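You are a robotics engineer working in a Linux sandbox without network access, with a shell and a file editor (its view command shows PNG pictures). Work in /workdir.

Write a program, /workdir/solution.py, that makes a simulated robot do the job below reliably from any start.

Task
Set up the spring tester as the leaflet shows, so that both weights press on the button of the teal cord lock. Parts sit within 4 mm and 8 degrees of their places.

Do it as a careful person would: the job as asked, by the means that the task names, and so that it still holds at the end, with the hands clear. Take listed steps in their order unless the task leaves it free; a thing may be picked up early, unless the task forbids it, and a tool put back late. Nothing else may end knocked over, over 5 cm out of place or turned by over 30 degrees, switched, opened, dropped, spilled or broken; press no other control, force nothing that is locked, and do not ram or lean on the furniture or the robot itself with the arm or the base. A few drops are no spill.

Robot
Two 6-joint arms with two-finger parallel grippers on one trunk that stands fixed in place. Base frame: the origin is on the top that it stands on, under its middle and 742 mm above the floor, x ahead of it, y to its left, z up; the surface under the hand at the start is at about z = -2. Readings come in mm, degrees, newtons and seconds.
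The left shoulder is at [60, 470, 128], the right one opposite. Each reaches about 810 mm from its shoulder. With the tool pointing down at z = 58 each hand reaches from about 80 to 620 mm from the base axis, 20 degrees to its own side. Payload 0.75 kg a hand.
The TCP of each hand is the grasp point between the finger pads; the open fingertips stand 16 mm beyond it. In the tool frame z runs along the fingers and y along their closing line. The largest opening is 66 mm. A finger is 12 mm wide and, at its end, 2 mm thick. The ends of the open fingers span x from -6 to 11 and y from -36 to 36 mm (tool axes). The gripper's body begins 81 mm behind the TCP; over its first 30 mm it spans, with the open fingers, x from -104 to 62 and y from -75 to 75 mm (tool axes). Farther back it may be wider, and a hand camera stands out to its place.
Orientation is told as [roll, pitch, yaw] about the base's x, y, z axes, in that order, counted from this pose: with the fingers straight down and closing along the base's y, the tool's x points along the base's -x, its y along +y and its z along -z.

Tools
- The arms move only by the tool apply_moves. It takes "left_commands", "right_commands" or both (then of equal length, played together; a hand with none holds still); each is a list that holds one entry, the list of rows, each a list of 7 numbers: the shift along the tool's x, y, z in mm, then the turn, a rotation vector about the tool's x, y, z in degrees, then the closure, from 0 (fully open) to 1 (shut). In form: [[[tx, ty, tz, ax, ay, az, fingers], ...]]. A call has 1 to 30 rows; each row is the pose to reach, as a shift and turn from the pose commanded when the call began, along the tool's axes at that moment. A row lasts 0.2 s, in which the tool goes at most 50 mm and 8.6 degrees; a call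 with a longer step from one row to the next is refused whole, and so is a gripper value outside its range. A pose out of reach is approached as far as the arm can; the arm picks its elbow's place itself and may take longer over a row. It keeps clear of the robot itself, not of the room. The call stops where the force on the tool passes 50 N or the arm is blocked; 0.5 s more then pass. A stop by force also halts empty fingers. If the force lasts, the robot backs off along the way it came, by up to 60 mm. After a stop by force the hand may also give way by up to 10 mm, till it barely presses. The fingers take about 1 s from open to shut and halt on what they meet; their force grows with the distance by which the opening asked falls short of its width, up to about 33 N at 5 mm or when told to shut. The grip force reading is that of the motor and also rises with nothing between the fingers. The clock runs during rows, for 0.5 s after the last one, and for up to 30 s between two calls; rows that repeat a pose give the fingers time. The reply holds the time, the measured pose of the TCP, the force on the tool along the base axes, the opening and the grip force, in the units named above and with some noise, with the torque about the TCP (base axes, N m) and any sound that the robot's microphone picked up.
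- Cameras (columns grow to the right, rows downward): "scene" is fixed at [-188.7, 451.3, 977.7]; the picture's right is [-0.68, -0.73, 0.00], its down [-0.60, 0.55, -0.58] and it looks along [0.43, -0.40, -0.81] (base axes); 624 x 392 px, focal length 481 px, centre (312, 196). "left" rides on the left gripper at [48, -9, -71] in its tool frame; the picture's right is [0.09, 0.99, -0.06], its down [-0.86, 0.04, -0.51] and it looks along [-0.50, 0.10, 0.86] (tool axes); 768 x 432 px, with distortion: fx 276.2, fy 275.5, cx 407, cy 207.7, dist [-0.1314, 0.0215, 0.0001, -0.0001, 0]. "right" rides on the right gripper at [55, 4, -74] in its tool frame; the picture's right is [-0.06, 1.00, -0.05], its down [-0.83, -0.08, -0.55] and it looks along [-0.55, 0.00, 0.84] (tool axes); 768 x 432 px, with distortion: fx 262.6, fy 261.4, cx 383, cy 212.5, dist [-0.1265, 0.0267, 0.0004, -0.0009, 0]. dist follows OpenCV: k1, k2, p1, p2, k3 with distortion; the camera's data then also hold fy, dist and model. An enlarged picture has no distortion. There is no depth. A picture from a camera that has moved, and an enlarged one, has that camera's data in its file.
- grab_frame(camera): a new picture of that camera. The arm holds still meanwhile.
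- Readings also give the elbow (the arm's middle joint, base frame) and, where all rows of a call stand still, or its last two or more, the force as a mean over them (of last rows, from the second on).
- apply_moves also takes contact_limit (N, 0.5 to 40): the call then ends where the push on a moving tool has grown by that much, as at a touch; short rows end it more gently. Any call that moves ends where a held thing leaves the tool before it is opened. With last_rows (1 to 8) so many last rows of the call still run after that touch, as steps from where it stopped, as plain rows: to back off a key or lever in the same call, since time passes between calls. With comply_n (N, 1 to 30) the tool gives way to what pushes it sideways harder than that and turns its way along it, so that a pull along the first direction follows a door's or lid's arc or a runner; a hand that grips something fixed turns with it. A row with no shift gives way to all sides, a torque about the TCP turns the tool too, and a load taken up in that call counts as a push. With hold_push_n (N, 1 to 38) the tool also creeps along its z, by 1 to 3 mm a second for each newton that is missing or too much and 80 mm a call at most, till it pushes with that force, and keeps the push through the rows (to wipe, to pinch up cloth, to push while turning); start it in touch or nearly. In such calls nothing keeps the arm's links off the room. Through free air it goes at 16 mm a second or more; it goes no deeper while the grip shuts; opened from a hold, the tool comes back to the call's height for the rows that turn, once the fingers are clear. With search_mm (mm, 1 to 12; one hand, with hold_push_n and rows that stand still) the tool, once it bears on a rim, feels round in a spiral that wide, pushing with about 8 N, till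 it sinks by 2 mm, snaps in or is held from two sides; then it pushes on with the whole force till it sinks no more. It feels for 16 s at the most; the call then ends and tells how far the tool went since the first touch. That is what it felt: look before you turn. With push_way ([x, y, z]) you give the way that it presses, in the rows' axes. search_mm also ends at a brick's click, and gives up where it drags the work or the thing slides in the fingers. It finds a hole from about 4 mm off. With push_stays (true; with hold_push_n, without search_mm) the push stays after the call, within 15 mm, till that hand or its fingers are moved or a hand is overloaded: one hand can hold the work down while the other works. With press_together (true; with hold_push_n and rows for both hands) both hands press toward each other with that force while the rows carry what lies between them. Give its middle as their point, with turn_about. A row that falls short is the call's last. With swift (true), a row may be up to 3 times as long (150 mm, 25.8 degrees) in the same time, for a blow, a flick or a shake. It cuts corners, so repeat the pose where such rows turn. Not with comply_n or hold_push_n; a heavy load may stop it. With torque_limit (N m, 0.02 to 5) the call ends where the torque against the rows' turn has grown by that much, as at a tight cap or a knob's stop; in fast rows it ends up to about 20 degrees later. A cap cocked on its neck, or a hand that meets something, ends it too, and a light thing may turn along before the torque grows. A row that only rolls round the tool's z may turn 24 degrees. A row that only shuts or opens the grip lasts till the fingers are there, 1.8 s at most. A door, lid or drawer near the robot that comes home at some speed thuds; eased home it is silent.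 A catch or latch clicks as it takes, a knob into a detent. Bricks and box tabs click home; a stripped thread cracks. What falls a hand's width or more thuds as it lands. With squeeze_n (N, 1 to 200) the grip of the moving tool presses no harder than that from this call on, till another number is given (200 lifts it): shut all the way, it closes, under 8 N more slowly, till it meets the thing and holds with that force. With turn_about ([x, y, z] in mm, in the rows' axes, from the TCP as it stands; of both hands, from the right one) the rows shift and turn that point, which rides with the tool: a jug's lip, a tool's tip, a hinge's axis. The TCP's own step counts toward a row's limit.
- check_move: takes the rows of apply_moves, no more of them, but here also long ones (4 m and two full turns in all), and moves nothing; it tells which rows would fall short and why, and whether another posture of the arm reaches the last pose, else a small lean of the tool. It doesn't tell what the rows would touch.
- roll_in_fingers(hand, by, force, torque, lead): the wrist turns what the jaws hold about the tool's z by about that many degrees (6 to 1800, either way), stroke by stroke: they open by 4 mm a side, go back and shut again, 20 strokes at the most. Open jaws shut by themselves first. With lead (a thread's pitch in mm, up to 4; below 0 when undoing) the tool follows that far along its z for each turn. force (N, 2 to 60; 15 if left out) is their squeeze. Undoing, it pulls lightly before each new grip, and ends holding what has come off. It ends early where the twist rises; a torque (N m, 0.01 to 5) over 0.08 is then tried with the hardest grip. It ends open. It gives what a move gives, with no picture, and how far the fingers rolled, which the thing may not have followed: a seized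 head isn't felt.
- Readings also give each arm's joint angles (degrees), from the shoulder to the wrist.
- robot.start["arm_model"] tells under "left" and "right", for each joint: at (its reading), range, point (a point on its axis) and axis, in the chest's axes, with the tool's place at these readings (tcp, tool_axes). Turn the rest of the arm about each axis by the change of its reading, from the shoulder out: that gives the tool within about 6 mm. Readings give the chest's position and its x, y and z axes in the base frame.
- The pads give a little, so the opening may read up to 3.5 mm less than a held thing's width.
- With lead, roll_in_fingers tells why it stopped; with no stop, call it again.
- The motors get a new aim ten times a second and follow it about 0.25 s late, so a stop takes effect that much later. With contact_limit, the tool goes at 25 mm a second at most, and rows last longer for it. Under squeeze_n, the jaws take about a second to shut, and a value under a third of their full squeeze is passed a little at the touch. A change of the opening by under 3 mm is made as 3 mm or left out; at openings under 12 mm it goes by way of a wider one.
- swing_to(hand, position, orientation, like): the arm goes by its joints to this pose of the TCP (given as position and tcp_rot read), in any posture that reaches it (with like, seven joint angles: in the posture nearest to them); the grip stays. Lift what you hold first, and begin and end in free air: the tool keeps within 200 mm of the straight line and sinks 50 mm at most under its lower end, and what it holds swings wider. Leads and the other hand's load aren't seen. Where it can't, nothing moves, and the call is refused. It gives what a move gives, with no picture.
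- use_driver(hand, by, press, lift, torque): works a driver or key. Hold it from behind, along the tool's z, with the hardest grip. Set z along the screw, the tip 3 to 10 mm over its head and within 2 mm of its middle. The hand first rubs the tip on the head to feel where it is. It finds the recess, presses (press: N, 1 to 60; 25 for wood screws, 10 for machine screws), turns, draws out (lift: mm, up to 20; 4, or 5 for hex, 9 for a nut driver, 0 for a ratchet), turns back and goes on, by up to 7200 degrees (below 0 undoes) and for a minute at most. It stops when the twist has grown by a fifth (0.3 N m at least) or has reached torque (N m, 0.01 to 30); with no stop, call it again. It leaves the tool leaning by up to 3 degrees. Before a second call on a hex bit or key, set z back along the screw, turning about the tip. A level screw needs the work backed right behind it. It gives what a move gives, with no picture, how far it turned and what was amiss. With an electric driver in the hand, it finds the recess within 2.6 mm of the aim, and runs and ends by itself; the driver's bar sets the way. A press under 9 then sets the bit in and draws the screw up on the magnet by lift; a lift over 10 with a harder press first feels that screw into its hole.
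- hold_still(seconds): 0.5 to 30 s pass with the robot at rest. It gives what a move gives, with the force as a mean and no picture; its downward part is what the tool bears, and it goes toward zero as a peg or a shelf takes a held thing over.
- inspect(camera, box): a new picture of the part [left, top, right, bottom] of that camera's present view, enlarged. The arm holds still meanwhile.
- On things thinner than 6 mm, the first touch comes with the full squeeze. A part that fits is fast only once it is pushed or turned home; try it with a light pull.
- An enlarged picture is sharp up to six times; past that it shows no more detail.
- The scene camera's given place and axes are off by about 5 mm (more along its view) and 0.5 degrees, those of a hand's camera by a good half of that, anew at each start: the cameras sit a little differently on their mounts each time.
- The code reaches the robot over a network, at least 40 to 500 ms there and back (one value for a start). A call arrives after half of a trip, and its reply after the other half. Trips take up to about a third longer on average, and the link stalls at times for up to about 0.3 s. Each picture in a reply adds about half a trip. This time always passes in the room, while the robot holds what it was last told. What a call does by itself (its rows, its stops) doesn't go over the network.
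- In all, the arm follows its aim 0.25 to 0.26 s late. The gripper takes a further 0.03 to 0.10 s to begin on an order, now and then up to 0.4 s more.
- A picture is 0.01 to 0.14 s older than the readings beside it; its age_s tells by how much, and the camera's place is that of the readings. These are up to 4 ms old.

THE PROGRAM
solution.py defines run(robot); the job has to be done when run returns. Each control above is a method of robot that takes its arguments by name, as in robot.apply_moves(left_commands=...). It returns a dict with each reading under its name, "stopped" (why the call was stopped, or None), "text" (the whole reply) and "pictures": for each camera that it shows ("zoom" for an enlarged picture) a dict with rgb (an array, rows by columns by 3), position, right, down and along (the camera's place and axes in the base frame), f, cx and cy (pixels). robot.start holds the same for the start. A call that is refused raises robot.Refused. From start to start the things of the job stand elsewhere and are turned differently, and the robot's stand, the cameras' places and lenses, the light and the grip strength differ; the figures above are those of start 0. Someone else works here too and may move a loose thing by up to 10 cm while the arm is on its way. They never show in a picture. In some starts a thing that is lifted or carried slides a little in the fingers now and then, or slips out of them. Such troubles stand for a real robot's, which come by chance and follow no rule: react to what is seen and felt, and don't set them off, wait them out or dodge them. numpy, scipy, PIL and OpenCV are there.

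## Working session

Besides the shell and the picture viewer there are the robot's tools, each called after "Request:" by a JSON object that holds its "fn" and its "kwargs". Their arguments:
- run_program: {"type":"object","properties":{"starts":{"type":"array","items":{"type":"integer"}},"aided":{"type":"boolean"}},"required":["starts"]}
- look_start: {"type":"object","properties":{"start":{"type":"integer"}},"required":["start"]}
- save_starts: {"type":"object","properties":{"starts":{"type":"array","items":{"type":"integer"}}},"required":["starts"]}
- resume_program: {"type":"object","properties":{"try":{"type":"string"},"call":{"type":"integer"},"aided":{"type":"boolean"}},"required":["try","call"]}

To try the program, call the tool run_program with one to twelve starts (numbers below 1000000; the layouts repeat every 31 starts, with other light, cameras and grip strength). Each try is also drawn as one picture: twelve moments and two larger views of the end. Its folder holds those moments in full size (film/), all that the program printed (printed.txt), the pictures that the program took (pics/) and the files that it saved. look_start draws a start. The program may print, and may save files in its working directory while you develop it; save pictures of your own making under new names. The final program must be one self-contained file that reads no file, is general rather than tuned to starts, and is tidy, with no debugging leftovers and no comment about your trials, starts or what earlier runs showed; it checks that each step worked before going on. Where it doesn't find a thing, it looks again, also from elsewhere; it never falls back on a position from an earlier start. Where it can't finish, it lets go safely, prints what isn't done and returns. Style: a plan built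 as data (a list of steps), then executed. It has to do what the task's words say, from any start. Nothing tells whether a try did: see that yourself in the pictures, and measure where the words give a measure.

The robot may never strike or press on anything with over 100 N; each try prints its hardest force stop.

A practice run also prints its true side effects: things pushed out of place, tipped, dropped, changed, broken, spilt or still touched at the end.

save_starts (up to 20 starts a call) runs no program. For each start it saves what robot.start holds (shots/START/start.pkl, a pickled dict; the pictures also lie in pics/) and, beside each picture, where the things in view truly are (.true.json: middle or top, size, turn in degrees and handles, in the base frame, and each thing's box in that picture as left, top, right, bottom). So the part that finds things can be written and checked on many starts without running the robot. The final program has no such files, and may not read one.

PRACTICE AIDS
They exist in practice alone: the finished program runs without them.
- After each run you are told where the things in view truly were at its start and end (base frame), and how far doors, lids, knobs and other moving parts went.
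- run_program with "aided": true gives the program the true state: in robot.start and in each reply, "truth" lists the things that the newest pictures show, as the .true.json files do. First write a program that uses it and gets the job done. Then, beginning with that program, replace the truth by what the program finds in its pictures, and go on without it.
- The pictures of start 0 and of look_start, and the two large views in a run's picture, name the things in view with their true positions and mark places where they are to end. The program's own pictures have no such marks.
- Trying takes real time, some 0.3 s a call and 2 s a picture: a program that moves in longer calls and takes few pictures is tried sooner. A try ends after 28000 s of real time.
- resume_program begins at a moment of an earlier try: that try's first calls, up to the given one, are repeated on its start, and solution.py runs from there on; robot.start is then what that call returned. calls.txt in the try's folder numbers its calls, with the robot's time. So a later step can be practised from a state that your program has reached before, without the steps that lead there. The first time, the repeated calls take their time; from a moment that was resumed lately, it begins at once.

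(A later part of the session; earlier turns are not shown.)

Request:
{"fn": "run_program", "kwargs": {"starts": [2077,2079,2081,2082,2083,2084,2085,2088,2089,2090,2092,2118]}}

```text
start 2077: the program ran to its end; ended at 1052 s after 568 calls; force stops 0; side effects: none; picture: runs/059_start2077/film.png
truly, at the start (base frame, mm): tester base middle [85.0, 132.0, 7.0], turned -62.0 degrees; brass nest middle [316.0, 24.0, 6.0], turned -153.0 degrees; cord lock middle [250.0, 152.0, 3.0], turned -36.0 degrees; tester post middle [308.0, 350.0, 40.0], turned -25.0 degrees; tester post middle [354.0, 368.0, 40.0], turned -52.0 degrees; guide bridge middle [384.0, 136.0, 5.0], turned 19.0 degrees; push rod middle [289.0, 318.0, 44.0], turned -3.0 degrees; ring weight middle [156.0, -151.0, 7.0], turned 64.0 degrees; ring weight middle [216.0, -34.0, 7.0], turned -130.0 degrees; teal lock button middle [241.0, 159.0, 3.0], slid to -0.0 (shut 0.0, open 4.0); leaflet middle [563.0, 15.0, 131.0], turned -93.0 degrees; tester rack middle [346.0, 320.0, 9.0], turned -68.0 degrees; large lock barrel middle [197.0, -303.0, 24.0], turned -29.0 degrees; large lock barrel middle [220.0, -333.0, 24.0], turned -89.0 degrees; barrel rack middle [220.0, -333.0, 7.0], turned -54.0 degrees; large lock barrel middle [242.0, -364.0, 24.0], turned -44.0 degrees
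truly, at the end (base frame, mm): tester base middle [85.0, 132.0, 7.0], turned -62.0 degrees; brass nest middle [85.0, 132.0, 18.0], turned 174.0 degrees; cord lock middle [85.0, 132.0, 26.0], turned 28.0 degrees; tester post middle [105.0, 95.0, 36.0], turned -49.0 degrees; tester post middle [66.0, 169.0, 36.0], turned -121.0 degrees; guide bridge middle [86.0, 132.0, 63.0], turned -62.0 degrees; push rod middle [87.0, 132.0, 85.0], turned -65.0 degrees; ring weight middle [88.0, 131.0, 107.0], turned -88.0 degrees; ring weight middle [87.0, 132.0, 89.0], turned -144.0 degrees; large lock barrel middle [242.0, -364.0, 24.0], turned -44.0 degrees; leaflet middle [484.0, -556.0, 131.0], turned -97.0 degrees; large lock barrel middle [220.0, -333.0, 24.0], turned -89.0 degrees; tester rack middle [346.0, 320.0, 9.0], turned -68.0 degrees; barrel rack middle [220.0, -333.0, 7.0], turned -54.0 degrees; large lock barrel middle [197.0, -303.0, 24.0], turned -29.0 degrees
truly, parts that move: teal lock button slides from 0 (shut) to 4 (open) mm: -0 at the start, -0 to 1.3 on the way, 1.3 at the end
The spring tester is set up.

start 2079: the program ran to its end; ended at 1186 s after 636 calls; force stops 0; side effects: none; picture: runs/059_start2079/film.png
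truly, at the start (base frame, mm): tester base middle [170.0, -63.0, 6.0], turned -48.0 degrees; brass nest middle [381.0, 81.0, 5.0], turned -73.0 degrees; cord lock middle [322.0, -85.0, 2.0], turned 53.0 degrees; tester post middle [231.0, 282.0, 39.0], turned 127.0 degrees; tester post middle [280.0, 272.0, 39.0], turned 54.0 degrees; guide bridge middle [376.0, -110.0, 4.0], turned 77.0 degrees; push rod middle [175.0, 75.0, 42.0], turned 157.0 degrees; ring weight middle [331.0, -36.0, 6.0], turned 6.0 degrees; ring weight middle [212.0, -189.0, 6.0], turned -50.0 degrees; tester rack middle [248.0, 236.0, 8.0], turned -101.0 degrees; teal lock button middle [315.0, -94.0, 2.0], slid to -0.0 (shut 0.0, open 4.0); leaflet middle [607.0, 55.0, 129.0], turned -91.0 degrees; large lock barrel middle [283.0, -335.0, 22.0], turned -98.0 degrees; large lock barrel middle [263.0, -367.0, 22.0], turned -158.0 degrees; barrel rack middle [263.0, -367.0, 6.0], turned -123.0 degrees; large lock barrel middle [242.0, -399.0, 22.0], turned -113.0 degrees
truly, at the end (base frame, mm): tester base middle [170.0, -63.0, 6.0], turned -48.0 degrees; brass nest middle [170.0, -62.0, 17.0], turned 120.0 degrees; cord lock middle [169.0, -62.0, 24.0], turned -110.0 degrees; tester post middle [198.0, -94.0, 35.0], turned -143.0 degrees; tester post middle [141.0, -32.0, 35.0], turned 22.0 degrees; guide bridge middle [170.0, -63.0, 62.0], turned 133.0 degrees; push rod middle [169.0, -63.0, 83.0], turned 138.0 degrees; ring weight middle [169.0, -64.0, 88.0], turned 21.0 degrees; ring weight middle [169.0, -63.0, 106.0], turned -34.0 degrees; large lock barrel middle [242.0, -399.0, 22.0], turned -113.0 degrees; large lock barrel middle [263.0, -367.0, 22.0], turned -158.0 degrees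; large lock barrel middle [283.0, -335.0, 22.0], turned -98.0 degrees; leaflet middle [520.0, -528.0, 129.0], turned -101.0 degrees; barrel rack middle [263.0, -367.0, 6.0], turned -123.0 degrees; tester rack middle [247.0, 236.0, 8.0], turned -101.0 degrees
truly, parts that move: teal lock button slides from 0 (shut) to 4 (open) mm: -0 at the start, -0 to 1.2 on the way, 1.2 at the end
nest into the base's pocket: the left arm stopped: stopped in row 7 (left hand): the held thing left the tool; the commanded pose is now the measured one
second post into the base: the left arm stopped: stopped in row 9 (left hand): the held thing left the tool; the commanded pose is now the measured one
second weight onto the rod: the right arm stopped: stopped in row 9 (right hand): the held thing left the tool; the commanded pose is now the measured one
The spring tester is set up.

start 2081: the program ran to its end; ended at 1068 s after 506 calls; force stops 0; side effects: none; picture: runs/059_start2081/film.png
truly, at the start (base frame, mm): tester base middle [157.0, -58.0, 0.0], turned -82.0 degrees; brass nest middle [171.0, -275.0, -1.0], turned 152.0 degrees; tester post middle [314.0, 191.0, 33.0], turned -18.0 degrees; tester post middle [360.0, 171.0, 33.0], turned 91.0 degrees; guide bridge middle [357.0, -231.0, -2.0], turned -113.0 degrees; push rod middle [394.0, 78.0, 37.0], turned -98.0 degrees; ring weight middle [289.0, -99.0, 0.0], turned -150.0 degrees; ring weight middle [363.0, -111.0, 0.0], turned 168.0 degrees; tester rack middle [320.0, 143.0, 2.0], turned -114.0 degrees; leaflet middle [587.0, -131.0, 124.0], turned -90.0 degrees
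truly, at the end (base frame, mm): tester base middle [157.0, -58.0, 0.0], turned -82.0 degrees; brass nest middle [157.0, -58.0, 11.0], turned 176.0 degrees; cord lock middle [157.0, -58.0, 19.0], turned -158.0 degrees; tester post middle [163.0, -99.0, 29.0], turned -55.0 degrees; tester post middle [151.0, -16.0, 29.0], turned 61.0 degrees; guide bridge middle [157.0, -58.0, 56.0], turned -82.0 degrees; push rod middle [158.0, -58.0, 78.0], turned -137.0 degrees; ring weight middle [159.0, -58.0, 100.0], turned -127.0 degrees; ring weight middle [158.0, -58.0, 82.0], turned -158.0 degrees; large lock barrel middle [249.0, -498.0, 17.0], turned -71.0 degrees; large lock barrel middle [246.0, -536.0, 17.0], turned -131.0 degrees; barrel rack middle [246.0, -536.0, 0.0], turned -96.0 degrees; large lock barrel middle [242.0, -574.0, 17.0], turned -86.0 degrees; leaflet middle [522.0, -634.0, 124.0], turned -70.0 degrees; tester rack middle [320.0, 142.0, 2.0], turned -114.0 degrees
truly, parts that move: teal lock button slides from 0 (shut) to 4 (open) mm: -0 at the start, -0 to 1.2 on the way, 1.2 at the end
The spring tester is set up.

start 2082: the program ran to its end; ended at 1069 s after 531 calls; force stops 0; side effects: none; picture: runs/059_start2082/film.png
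truly, at the start (base frame, mm): tester base middle [284.0, 76.0, 1.0], turned 11.0 degrees; brass nest middle [92.0, -2.0, 0.0], turned 48.0 degrees; cord lock middle [278.0, -55.0, -3.0], turned 134.0 degrees; tester post middle [253.0, 249.0, 34.0], turned -20.0 degrees; tester post middle [302.0, 259.0, 34.0], turned -114.0 degrees; guide bridge middle [85.0, -158.0, -1.0], turned 54.0 degrees; push rod middle [158.0, 259.0, 38.0], turned -163.0 degrees; ring weight middle [167.0, 49.0, 1.0], turned -160.0 degrees; ring weight middle [376.0, -97.0, 1.0], turned -128.0 degrees; teal lock button middle [286.0, -64.0, -3.0], slid to -0.0 (shut 0.0, open 4.0); tester rack middle [286.0, 213.0, 3.0], turned -79.0 degrees; leaflet middle [509.0, 201.0, 125.0], turned -78.0 degrees; large lock barrel middle [230.0, -355.0, 18.0], turned -22.0 degrees; large lock barrel middle [256.0, -383.0, 18.0], turned -82.0 degrees; barrel rack middle [256.0, -383.0, 1.0], turned -47.0 degrees; large lock barrel middle [282.0, -411.0, 18.0], turned -37.0 degrees
truly, at the end (base frame, mm): tester base middle [284.0, 76.0, 1.0], turned 11.0 degrees; brass nest middle [284.0, 77.0, 12.0], turned 57.0 degrees; cord lock middle [283.0, 77.0, 20.0], turned 8.0 degrees; tester post middle [325.0, 85.0, 30.0], turned -20.0 degrees; tester post middle [243.0, 68.0, 30.0], turned -128.0 degrees; guide bridge middle [283.0, 76.0, 57.0], turned 11.0 degrees; push rod middle [283.0, 77.0, 78.0], turned -156.0 degrees; ring weight middle [282.0, 77.0, 83.0], turned -149.0 degrees; ring weight middle [282.0, 77.0, 101.0], turned 33.0 degrees; large lock barrel middle [282.0, -411.0, 18.0], turned -37.0 degrees; large lock barrel middle [256.0, -383.0, 18.0], turned -82.0 degrees; large lock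 barrel middle [230.0, -355.0, 18.0], turned -22.0 degrees; barrel rack middle [256.0, -383.0, 1.0], turned -47.0 degrees; leaflet middle [509.0, 201.0, 125.0], turned -78.0 degrees; tester rack middle [286.0, 214.0, 3.0], turned -79.0 degrees; leaflet middle [615.0, -529.0, 125.0], turned -86.0 degrees
truly, parts that move: teal lock button slides from 0 (shut) to 4 (open) mm: -0 at the start, -0 to 1.4 on the way, 1.4 at the end
The spring tester is set up.

start 2083: the program ran to its end; ended at 1039 s after 493 calls; force stops 0; side effects: none; picture: runs/059_start2083/film.png
truly, at the start (base frame, mm): tester base middle [138.0, -10.0, 6.0], turned -155.0 degrees; brass nest middle [279.0, -241.0, 5.0], turned -163.0 degrees; cord lock middle [284.0, -55.0, 17.0], turned -26.0 degrees; tester post middle [276.0, 226.0, 39.0], turned -20.0 degrees; tester post middle [323.0, 244.0, 39.0], turned -53.0 degrees; guide bridge middle [282.0, 1.0, 4.0], turned 102.0 degrees; push rod middle [70.0, 116.0, 43.0], turned 176.0 degrees; ring weight middle [405.0, -150.0, 6.0], turned -164.0 degrees; ring weight middle [366.0, 45.0, 6.0], turned 79.0 degrees; tester rack middle [314.0, 196.0, 8.0], turned -70.0 degrees; teal lock button middle [284.0, -44.0, 17.0], slid to -0.0 (shut 0.0, open 4.0); leaflet middle [555.0, 71.0, 130.0], turned -83.0 degrees; large lock barrel middle [252.0, -433.0, 23.0], turned -29.0 degrees
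truly, at the end (base frame, mm): tester base middle [138.0, -9.0, 6.0], turned -154.0 degrees; brass nest middle [138.0, -9.0, 17.0], turned -124.0 degrees; cord lock middle [138.0, -9.0, 25.0], turned 9.0 degrees; tester post middle [100.0, -27.0, 35.0], turned -14.0 degrees; tester post middle [176.0, 9.0, 35.0], turned -92.0 degrees; guide bridge middle [138.0, -9.0, 62.0], turned 25.0 degrees; push rod middle [138.0, -9.0, 84.0], turned -113.0 degrees; ring weight middle [138.0, -8.0, 107.0], turned -124.0 degrees; ring weight middle [138.0, -9.0, 88.0], turned 59.0 degrees; large lock barrel middle [274.0, -464.0, 23.0], turned -89.0 degrees; large lock barrel middle [252.0, -433.0, 23.0], turned -29.0 degrees; large lock barrel middle [297.0, -494.0, 23.0], turned -44.0 degrees; barrel rack middle [274.0, -464.0, 6.0], turned -54.0 degrees; leaflet middle [533.0, -575.0, 130.0], turned -86.0 degrees; tester rack middle [314.0, 197.0, 8.0], turned -69.0 degrees
truly, parts that move: teal lock button slides from 0 (shut) to 4 (open) mm: -0 at the start, -0 to 1.2 on the way, 1.2 at the end
The spring tester is set up.

start 2084: the program ran to its end; ended at 903 s after 516 calls; force stops 0; side effects: none; picture: runs/059_start2084/film.png
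truly, at the start (base frame, mm): tester base middle [204.0, -109.0, 5.0], turned 78.0 degrees; brass nest middle [69.0, -153.0, 4.0], turned -78.0 degrees; cord lock middle [253.0, -177.0, 2.0], turned 149.0 degrees; tester post middle [155.0, 224.0, 38.0], turned 45.0 degrees; tester post middle [201.0, 243.0, 38.0], turned 177.0 degrees; guide bridge middle [231.0, 72.0, 3.0], turned 176.0 degrees; push rod middle [321.0, -71.0, 42.0], turned -3.0 degrees; ring weight middle [342.0, -177.0, 5.0], turned -23.0 degrees; ring weight middle [245.0, -274.0, 5.0], turned -108.0 degrees; leaflet middle [497.0, 111.0, 129.0], turned -98.0 degrees; tester rack middle [194.0, 194.0, 7.0], turned -68.0 degrees; teal lock button middle [263.0, -183.0, 2.0], slid to -0.0 (shut 0.0, open 4.0); large lock barrel middle [200.0, -389.0, 22.0], turned -63.0 degrees; large lock barrel middle [201.0, -427.0, 22.0], turned -123.0 degrees; barrel rack middle [201.0, -427.0, 5.0], turned -88.0 degrees; large lock barrel middle [203.0, -464.0, 22.0], turned -78.0 degrees
truly, at the end (base frame, mm): tester base middle [204.0, -109.0, 5.0], turned 78.0 degrees; brass nest middle [204.0, -110.0, 16.0], turned -102.0 degrees; cord lock middle [205.0, -110.0, 24.0], turned -177.0 degrees; tester post middle [213.0, -69.0, 34.0], turned 87.0 degrees; tester post middle [195.0, -151.0, 34.0], turned -147.0 degrees; guide bridge middle [204.0, -110.0, 61.0], turned 78.0 degrees; push rod middle [203.0, -110.0, 83.0], turned 13.0 degrees; ring weight middle [202.0, -110.0, 105.0], turned -2.0 degrees; ring weight middle [203.0, -110.0, 87.0], turned -79.0 degrees; large lock barrel middle [201.0, -427.0, 22.0], turned -123.0 degrees; large lock barrel middle [200.0, -389.0, 22.0], turned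 -63.0 degrees; large lock barrel middle [203.0, -464.0, 22.0], turned -78.0 degrees; barrel rack middle [201.0, -427.0, 5.0], turned -88.0 degrees; leaflet middle [494.0, -677.0, 129.0], turned -88.0 degrees; tester rack middle [195.0, 194.0, 7.0], turned -67.0 degrees; leaflet middle [497.0, 111.0, 129.0], turned -98.0 degrees
truly, parts that move: teal lock button slides from 0 (shut) to 4 (open) mm: -0 at the start, -0 to 1.3 on the way, 1.3 at the end
The spring tester is set up.

start 2085: the program ran to its end; ended at 1049 s after 529 calls; force stops 0; side effects: none; picture: runs/059_start2085/film.png
truly, at the start (base frame, mm): tester base middle [229.0, 55.0, 5.0], turned -141.0 degrees; brass nest middle [330.0, 150.0, 4.0], turned 39.0 degrees; cord lock middle [91.0, 258.0, 1.0], turned -89.0 degrees; tester post middle [153.0, 240.0, 38.0], turned 155.0 degrees; tester post middle [201.0, 254.0, 38.0], turned -140.0 degrees; guide bridge middle [321.0, -65.0, 3.0], turned 29.0 degrees; push rod middle [291.0, 257.0, 41.0], turned -158.0 degrees; ring weight middle [326.0, -165.0, 5.0], turned -127.0 degrees; ring weight middle [206.0, -213.0, 5.0], turned -89.0 degrees; large lock barrel middle [334.0, -328.0, 21.0], turned -18.0 degrees; leaflet middle [614.0, -492.0, 128.0], turned -98.0 degrees; large lock barrel middle [300.0, -310.0, 21.0], turned -63.0 degrees; barrel rack middle [300.0, -310.0, 5.0], turned -28.0 degrees; leaflet middle [477.0, 259.0, 128.0], turned -71.0 degrees; large lock barrel middle [267.0, -292.0, 21.0], turned -3.0 degrees; button rack middle [372.0, -708.0, 5.0], turned -79.0 degrees
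truly, at the end (base frame, mm): tester base middle [229.0, 55.0, 5.0], turned -141.0 degrees; brass nest middle [229.0, 55.0, 16.0], turned -11.0 degrees; cord lock middle [229.0, 55.0, 23.0], turned 28.0 degrees; tester post middle [196.0, 29.0, 34.0], turned 147.0 degrees; tester post middle [262.0, 82.0, 34.0], turned -148.0 degrees; guide bridge middle [229.0, 56.0, 61.0], turned 39.0 degrees; push rod middle [229.0, 56.0, 82.0], turned -178.0 degrees; ring weight middle [228.0, 56.0, 87.0], turned -110.0 degrees; ring weight middle [228.0, 56.0, 105.0], turned -79.0 degrees; large lock barrel middle [334.0, -328.0, 21.0], turned -18.0 degrees; large lock barrel middle [300.0, -310.0, 21.0], turned -63.0 degrees; leaflet middle [477.0, 259.0, 128.0], turned -71.0 degrees; large lock barrel middle [267.0, -292.0, 21.0], turned -3.0 degrees; barrel rack middle [300.0, -310.0, 5.0], turned -28.0 degrees; leaflet middle [614.0, -492.0, 128.0], turned -98.0 degrees; tester rack middle [189.0, 207.0, 7.0], turned -73.0 degrees
truly, parts that move: teal lock button slides from 0 (shut) to 4 (open) mm: -0 at the start, -0 to 1.2 on the way, 1.2 at the end
The spring tester is set up.

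start 2088: the program ran to its end; ended at 846 s after 471 calls; force stops 0; side effects: none; picture: runs/059_start2088/film.png
truly, at the start (base frame, mm): tester base middle [261.0, -78.0, 7.0], turned 70.0 degrees; brass nest middle [124.0, -80.0, 6.0], turned -99.0 degrees; cord lock middle [319.0, -101.0, 4.0], turned -170.0 degrees; tester post middle [321.0, 200.0, 40.0], turned -147.0 degrees; tester post middle [370.0, 192.0, 40.0], turned 98.0 degrees; guide bridge middle [279.0, -243.0, 5.0], turned -159.0 degrees; push rod middle [212.0, 175.0, 44.0], turned -166.0 degrees; ring weight middle [62.0, -263.0, 8.0], turned -146.0 degrees; ring weight middle [168.0, -219.0, 8.0], turned 101.0 degrees; teal lock button middle [330.0, -99.0, 4.0], slid to -0.0 (shut 0.0, open 4.0); tester rack middle [338.0, 155.0, 9.0], turned -100.0 degrees; leaflet middle [560.0, -102.0, 131.0], turned -98.0 degrees; large lock barrel middle [259.0, -438.0, 24.0], turned -73.0 degrees; large lock barrel middle [254.0, -476.0, 24.0], turned -133.0 degrees; barrel rack middle [254.0, -476.0, 7.0], turned -98.0 degrees; large lock barrel middle [249.0, -513.0, 24.0], turned -88.0 degrees
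truly, at the end (base frame, mm): tester base middle [261.0, -78.0, 7.0], turned 70.0 degrees; brass nest middle [261.0, -78.0, 18.0], turned -90.0 degrees; cord lock middle [261.0, -78.0, 26.0], turned 41.0 degrees; tester post middle [275.0, -39.0, 36.0], turned -171.0 degrees; tester post middle [247.0, -118.0, 36.0], turned 60.0 degrees; guide bridge middle [261.0, -78.0, 63.0], turned -110.0 degrees; push rod middle [260.0, -77.0, 85.0], turned -166.0 degrees; ring weight middle [259.0, -77.0, 108.0], turned -166.0 degrees; ring weight middle [260.0, -77.0, 89.0], turned 98.0 degrees; large lock barrel middle [259.0, -438.0, 24.0], turned -73.0 degrees; large lock barrel middle [254.0, -476.0, 24.0], turned -133.0 degrees; large lock barrel middle [249.0, -513.0, 24.0], turned -88.0 degrees; barrel rack middle [254.0, -476.0, 7.0], turned -98.0 degrees; leaflet middle [473.0, -726.0, 131.0], turned -113.0 degrees; tester rack middle [339.0, 154.0, 9.0], turned -101.0 degrees
truly, parts that move: teal lock button slides from 0 (shut) to 4 (open) mm: -0 at the start, -0 to 1.2 on the way, 1.2 at the end
The spring tester is set up.

start 2089: the program ran to its end; ended at 1016 s after 552 calls; force stops 0; side effects: none; picture: runs/059_start2089/film.png
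truly, at the start (base frame, mm): tester base middle [258.0, 35.0, 1.0], turned 80.0 degrees; brass nest middle [66.0, -221.0, 0.0], turned 26.0 degrees; cord lock middle [262.0, -120.0, -3.0], turned 176.0 degrees; tester post middle [290.0, 274.0, 34.0], turned 64.0 degrees; tester post middle [338.0, 259.0, 34.0], turned 105.0 degrees; guide bridge middle [298.0, -134.0, -1.0], turned 55.0 degrees; push rod middle [61.0, 207.0, 37.0], turned 70.0 degrees; ring weight middle [81.0, 130.0, 1.0], turned -50.0 degrees; ring weight middle [358.0, 34.0, 1.0], turned -14.0 degrees; leaflet middle [539.0, 18.0, 124.0], turned -83.0 degrees; teal lock button middle [273.0, -121.0, -3.0], slid to -0.0 (shut 0.0, open 4.0); tester rack middle [302.0, 226.0, 3.0], turned -107.0 degrees; large lock barrel middle [297.0, -348.0, 17.0], turned -49.0 degrees; large lock barrel middle [307.0, -385.0, 17.0], turned -109.0 degrees; barrel rack middle [307.0, -385.0, 1.0], turned -74.0 degrees; large lock barrel middle [317.0, -421.0, 17.0], turned -64.0 degrees
truly, at the end (base frame, mm): tester base middle [258.0, 35.0, 1.0], turned 80.0 degrees; brass nest middle [258.0, 35.0, 12.0], turned 1.0 degrees; cord lock middle [258.0, 35.0, 19.0], turned 6.0 degrees; tester post middle [265.0, 76.0, 30.0], turned 42.0 degrees; tester post middle [251.0, -6.0, 30.0], turned 67.0 degrees; guide bridge middle [258.0, 35.0, 57.0], turned 80.0 degrees; push rod middle [258.0, 36.0, 78.0], turned 105.0 degrees; ring weight middle [258.0, 37.0, 101.0], turned -27.0 degrees; ring weight middle [258.0, 36.0, 83.0], turned -25.0 degrees; large lock barrel middle [317.0, -421.0, 17.0], turned -64.0 degrees; large lock barrel middle [307.0, -385.0, 17.0], turned -109.0 degrees; large lock barrel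 middle [297.0, -348.0, 17.0], turned -49.0 degrees; barrel rack middle [307.0, -385.0, 1.0], turned -74.0 degrees; leaflet middle [563.0, -546.0, 124.0], turned -122.0 degrees; tester rack middle [301.0, 226.0, 3.0], turned -107.0 degrees
truly, parts that move: teal lock button slides from 0 (shut) to 4 (open) mm: -0 at the start, -0 to 1.2 on the way, 1.2 at the end
The spring tester is set up.

start 2090: the program ran to its end; ended at 1140 s after 537 calls; force stops 0; side effects: none; picture: runs/059_start2090/film.png
truly, at the start (base frame, mm): tester base middle [288.0, 24.0, 5.0], turned -160.0 degrees; brass nest middle [99.0, -74.0, 4.0], turned -86.0 degrees; cord lock middle [114.0, 66.0, 1.0], turned 24.0 degrees; tester post middle [234.0, 191.0, 38.0], turned 89.0 degrees; tester post middle [280.0, 208.0, 38.0], turned 178.0 degrees; guide bridge middle [233.0, -125.0, 3.0], turned -162.0 degrees; push rod middle [221.0, 296.0, 41.0], turned -148.0 degrees; ring weight middle [77.0, -259.0, 5.0], turned 179.0 degrees; ring weight middle [335.0, -215.0, 5.0], turned 92.0 degrees; leaflet middle [502.0, 91.0, 128.0], turned -78.0 degrees; tester rack middle [272.0, 160.0, 7.0], turned -70.0 degrees; large lock barrel middle [246.0, -404.0, 21.0], turned -20.0 degrees; large lock barrel middle [272.0, -431.0, 21.0], turned -80.0 degrees
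truly, at the end (base frame, mm): tester base middle [288.0, 24.0, 5.0], turned -160.0 degrees; brass nest middle [287.0, 24.0, 16.0], turned -97.0 degrees; cord lock middle [287.0, 24.0, 23.0], turned -40.0 degrees; tester post middle [327.0, 39.0, 34.0], turned 89.0 degrees; tester post middle [248.0, 9.0, 34.0], turned 163.0 degrees; guide bridge middle [288.0, 24.0, 61.0], turned -160.0 degrees; push rod middle [287.0, 25.0, 82.0], turned -81.0 degrees; ring weight middle [287.0, 26.0, 105.0], turned -68.0 degrees; ring weight middle [287.0, 26.0, 87.0], turned 111.0 degrees; large lock barrel middle [299.0, -457.0, 21.0], turned -35.0 degrees; large lock barrel middle [272.0, -431.0, 21.0], turned -80.0 degrees; large lock barrel middle [246.0, -404.0, 21.0], turned -20.0 degrees; barrel rack middle [272.0, -431.0, 5.0], turned -45.0 degrees; leaflet middle [531.0, -606.0, 128.0], turned -109.0 degrees; tester rack middle [271.0, 161.0, 7.0], turned -69.0 degrees
truly, parts that move: teal lock button slides from 0 (shut) to 4 (open) mm: -0 at the start, -0 to 1.2 on the way, 1.2 at the end
The spring tester is set up.

start 2092: the program ran to its end; ended at 1120 s after 554 calls; force stops 0; side effects: none; picture: runs/059_start2092/film.png
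truly, at the start (base frame, mm): tester base middle [248.0, -41.0, 4.0], turned -13.0 degrees; brass nest middle [404.0, -42.0, 3.0], turned -7.0 degrees; tester post middle [301.0, 150.0, 37.0], turned -56.0 degrees; tester post middle [350.0, 138.0, 37.0], turned 105.0 degrees; guide bridge middle [191.0, -181.0, 2.0], turned -20.0 degrees; push rod middle [406.0, 66.0, 40.0], turned -11.0 degrees; ring weight middle [319.0, -227.0, 4.0], turned -95.0 degrees; ring weight middle [360.0, -154.0, 4.0], turned -53.0 degrees; tester rack middle [315.0, 103.0, 6.0], turned -104.0 degrees; leaflet middle [609.0, 54.0, 127.0], turned -91.0 degrees; large lock barrel middle [243.0, -395.0, 20.0], turned -94.0 degrees; large lock barrel middle [224.0, -428.0, 20.0], turned -154.0 degrees; barrel rack middle [224.0, -428.0, 4.0], turned -119.0 degrees; large lock barrel middle [206.0, -461.0, 20.0], turned -109.0 degrees
truly, at the end (base frame, mm): tester base middle [248.0, -41.0, 4.0], turned -13.0 degrees; brass nest middle [248.0, -40.0, 15.0], turned 13.0 degrees; cord lock middle [248.0, -40.0, 22.0], turned -43.0 degrees; tester post middle [289.0, -50.0, 33.0], turned -54.0 degrees; tester post middle [207.0, -31.0, 33.0], turned 99.0 degrees; guide bridge middle [248.0, -41.0, 60.0], turned -13.0 degrees; push rod middle [249.0, -42.0, 81.0], turned -25.0 degrees; ring weight middle [250.0, -42.0, 104.0], turned -76.0 degrees; ring weight middle [250.0, -42.0, 85.0], turned -22.0 degrees; large lock barrel middle [243.0, -395.0, 20.0], turned -94.0 degrees; large lock barrel middle [224.0, -428.0, 20.0], turned -154.0 degrees; large lock barrel middle [206.0, -461.0, 20.0], turned -109.0 degrees; barrel rack middle [224.0, -428.0, 4.0], turned -119.0 degrees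; leaflet middle [525.0, -680.0, 127.0], turned -93.0 degrees
truly, parts that move: teal lock button slides from 0 (shut) to 4 (open) mm: -0 at the start, -0 to 1.3 on the way, 1.3 at the end
first post into the base: the left arm stopped: stopped in row 11 (left hand): the held thing left the tool; the commanded pose is now the measured one
The spring tester is set up.

start 2118: the program ran to its end; ended at 1046 s after 565 calls; force stops 0; side effects: none; picture: runs/059_start2118/film.png
truly, at the start (base frame, mm): tester base middle [310.0, 131.0, 6.0], turned -113.0 degrees; brass nest middle [129.0, 80.0, 5.0], turned -144.0 degrees; cord lock middle [411.0, 33.0, 2.0], turned 45.0 degrees; tester post middle [175.0, 297.0, 39.0], turned 25.0 degrees; tester post middle [210.0, 334.0, 39.0], turned 78.0 degrees; guide bridge middle [309.0, -41.0, 4.0], turned 76.0 degrees; push rod middle [233.0, -72.0, 42.0], turned -47.0 degrees; ring weight middle [403.0, -110.0, 6.0], turned -79.0 degrees; ring weight middle [47.0, -108.0, 6.0], turned 32.0 degrees; teal lock button middle [403.0, 25.0, 2.0], slid to -0.0 (shut 0.0, open 4.0); tester rack middle [223.0, 286.0, 8.0], turned -43.0 degrees; leaflet middle [589.0, 133.0, 129.0], turned -93.0 degrees; barrel rack middle [206.0, -398.0, 6.0], turned -34.0 degrees
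truly, at the end (base frame, mm): tester base middle [310.0, 131.0, 6.0], turned -113.0 degrees; brass nest middle [310.0, 131.0, 17.0], turned -106.0 degrees; cord lock middle [310.0, 131.0, 24.0], turned 21.0 degrees; tester post middle [293.0, 92.0, 35.0], turned 135.0 degrees; tester post middle [326.0, 170.0, 35.0], turned 144.0 degrees; guide bridge middle [309.0, 131.0, 62.0], turned 67.0 degrees; push rod middle [309.0, 132.0, 83.0], turned -25.0 degrees; ring weight middle [309.0, 133.0, 106.0], turned -40.0 degrees; ring weight middle [309.0, 133.0, 88.0], turned 69.0 degrees; large lock barrel middle [238.0, -419.0, 22.0], turned -24.0 degrees; large lock barrel middle [206.0, -398.0, 22.0], turned -69.0 degrees; large lock barrel middle [175.0, -377.0, 22.0], turned -9.0 degrees; barrel rack middle [206.0, -398.0, 6.0], turned -34.0 degrees; leaflet middle [505.0, -569.0, 129.0], turned -45.0 degrees; tester rack middle [222.0, 287.0, 8.0], turned -44.0 degrees; teal lock button middle [310.0, 131.0, 34.0], slid to 1.3 (shut 0.0, open 4.0)
truly, parts that move: teal lock button slides from 0 (shut) to 4 (open) mm: -0 at the start, -0 to 1.3 on the way, 1.3 at the end
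The spring tester is set up.
```

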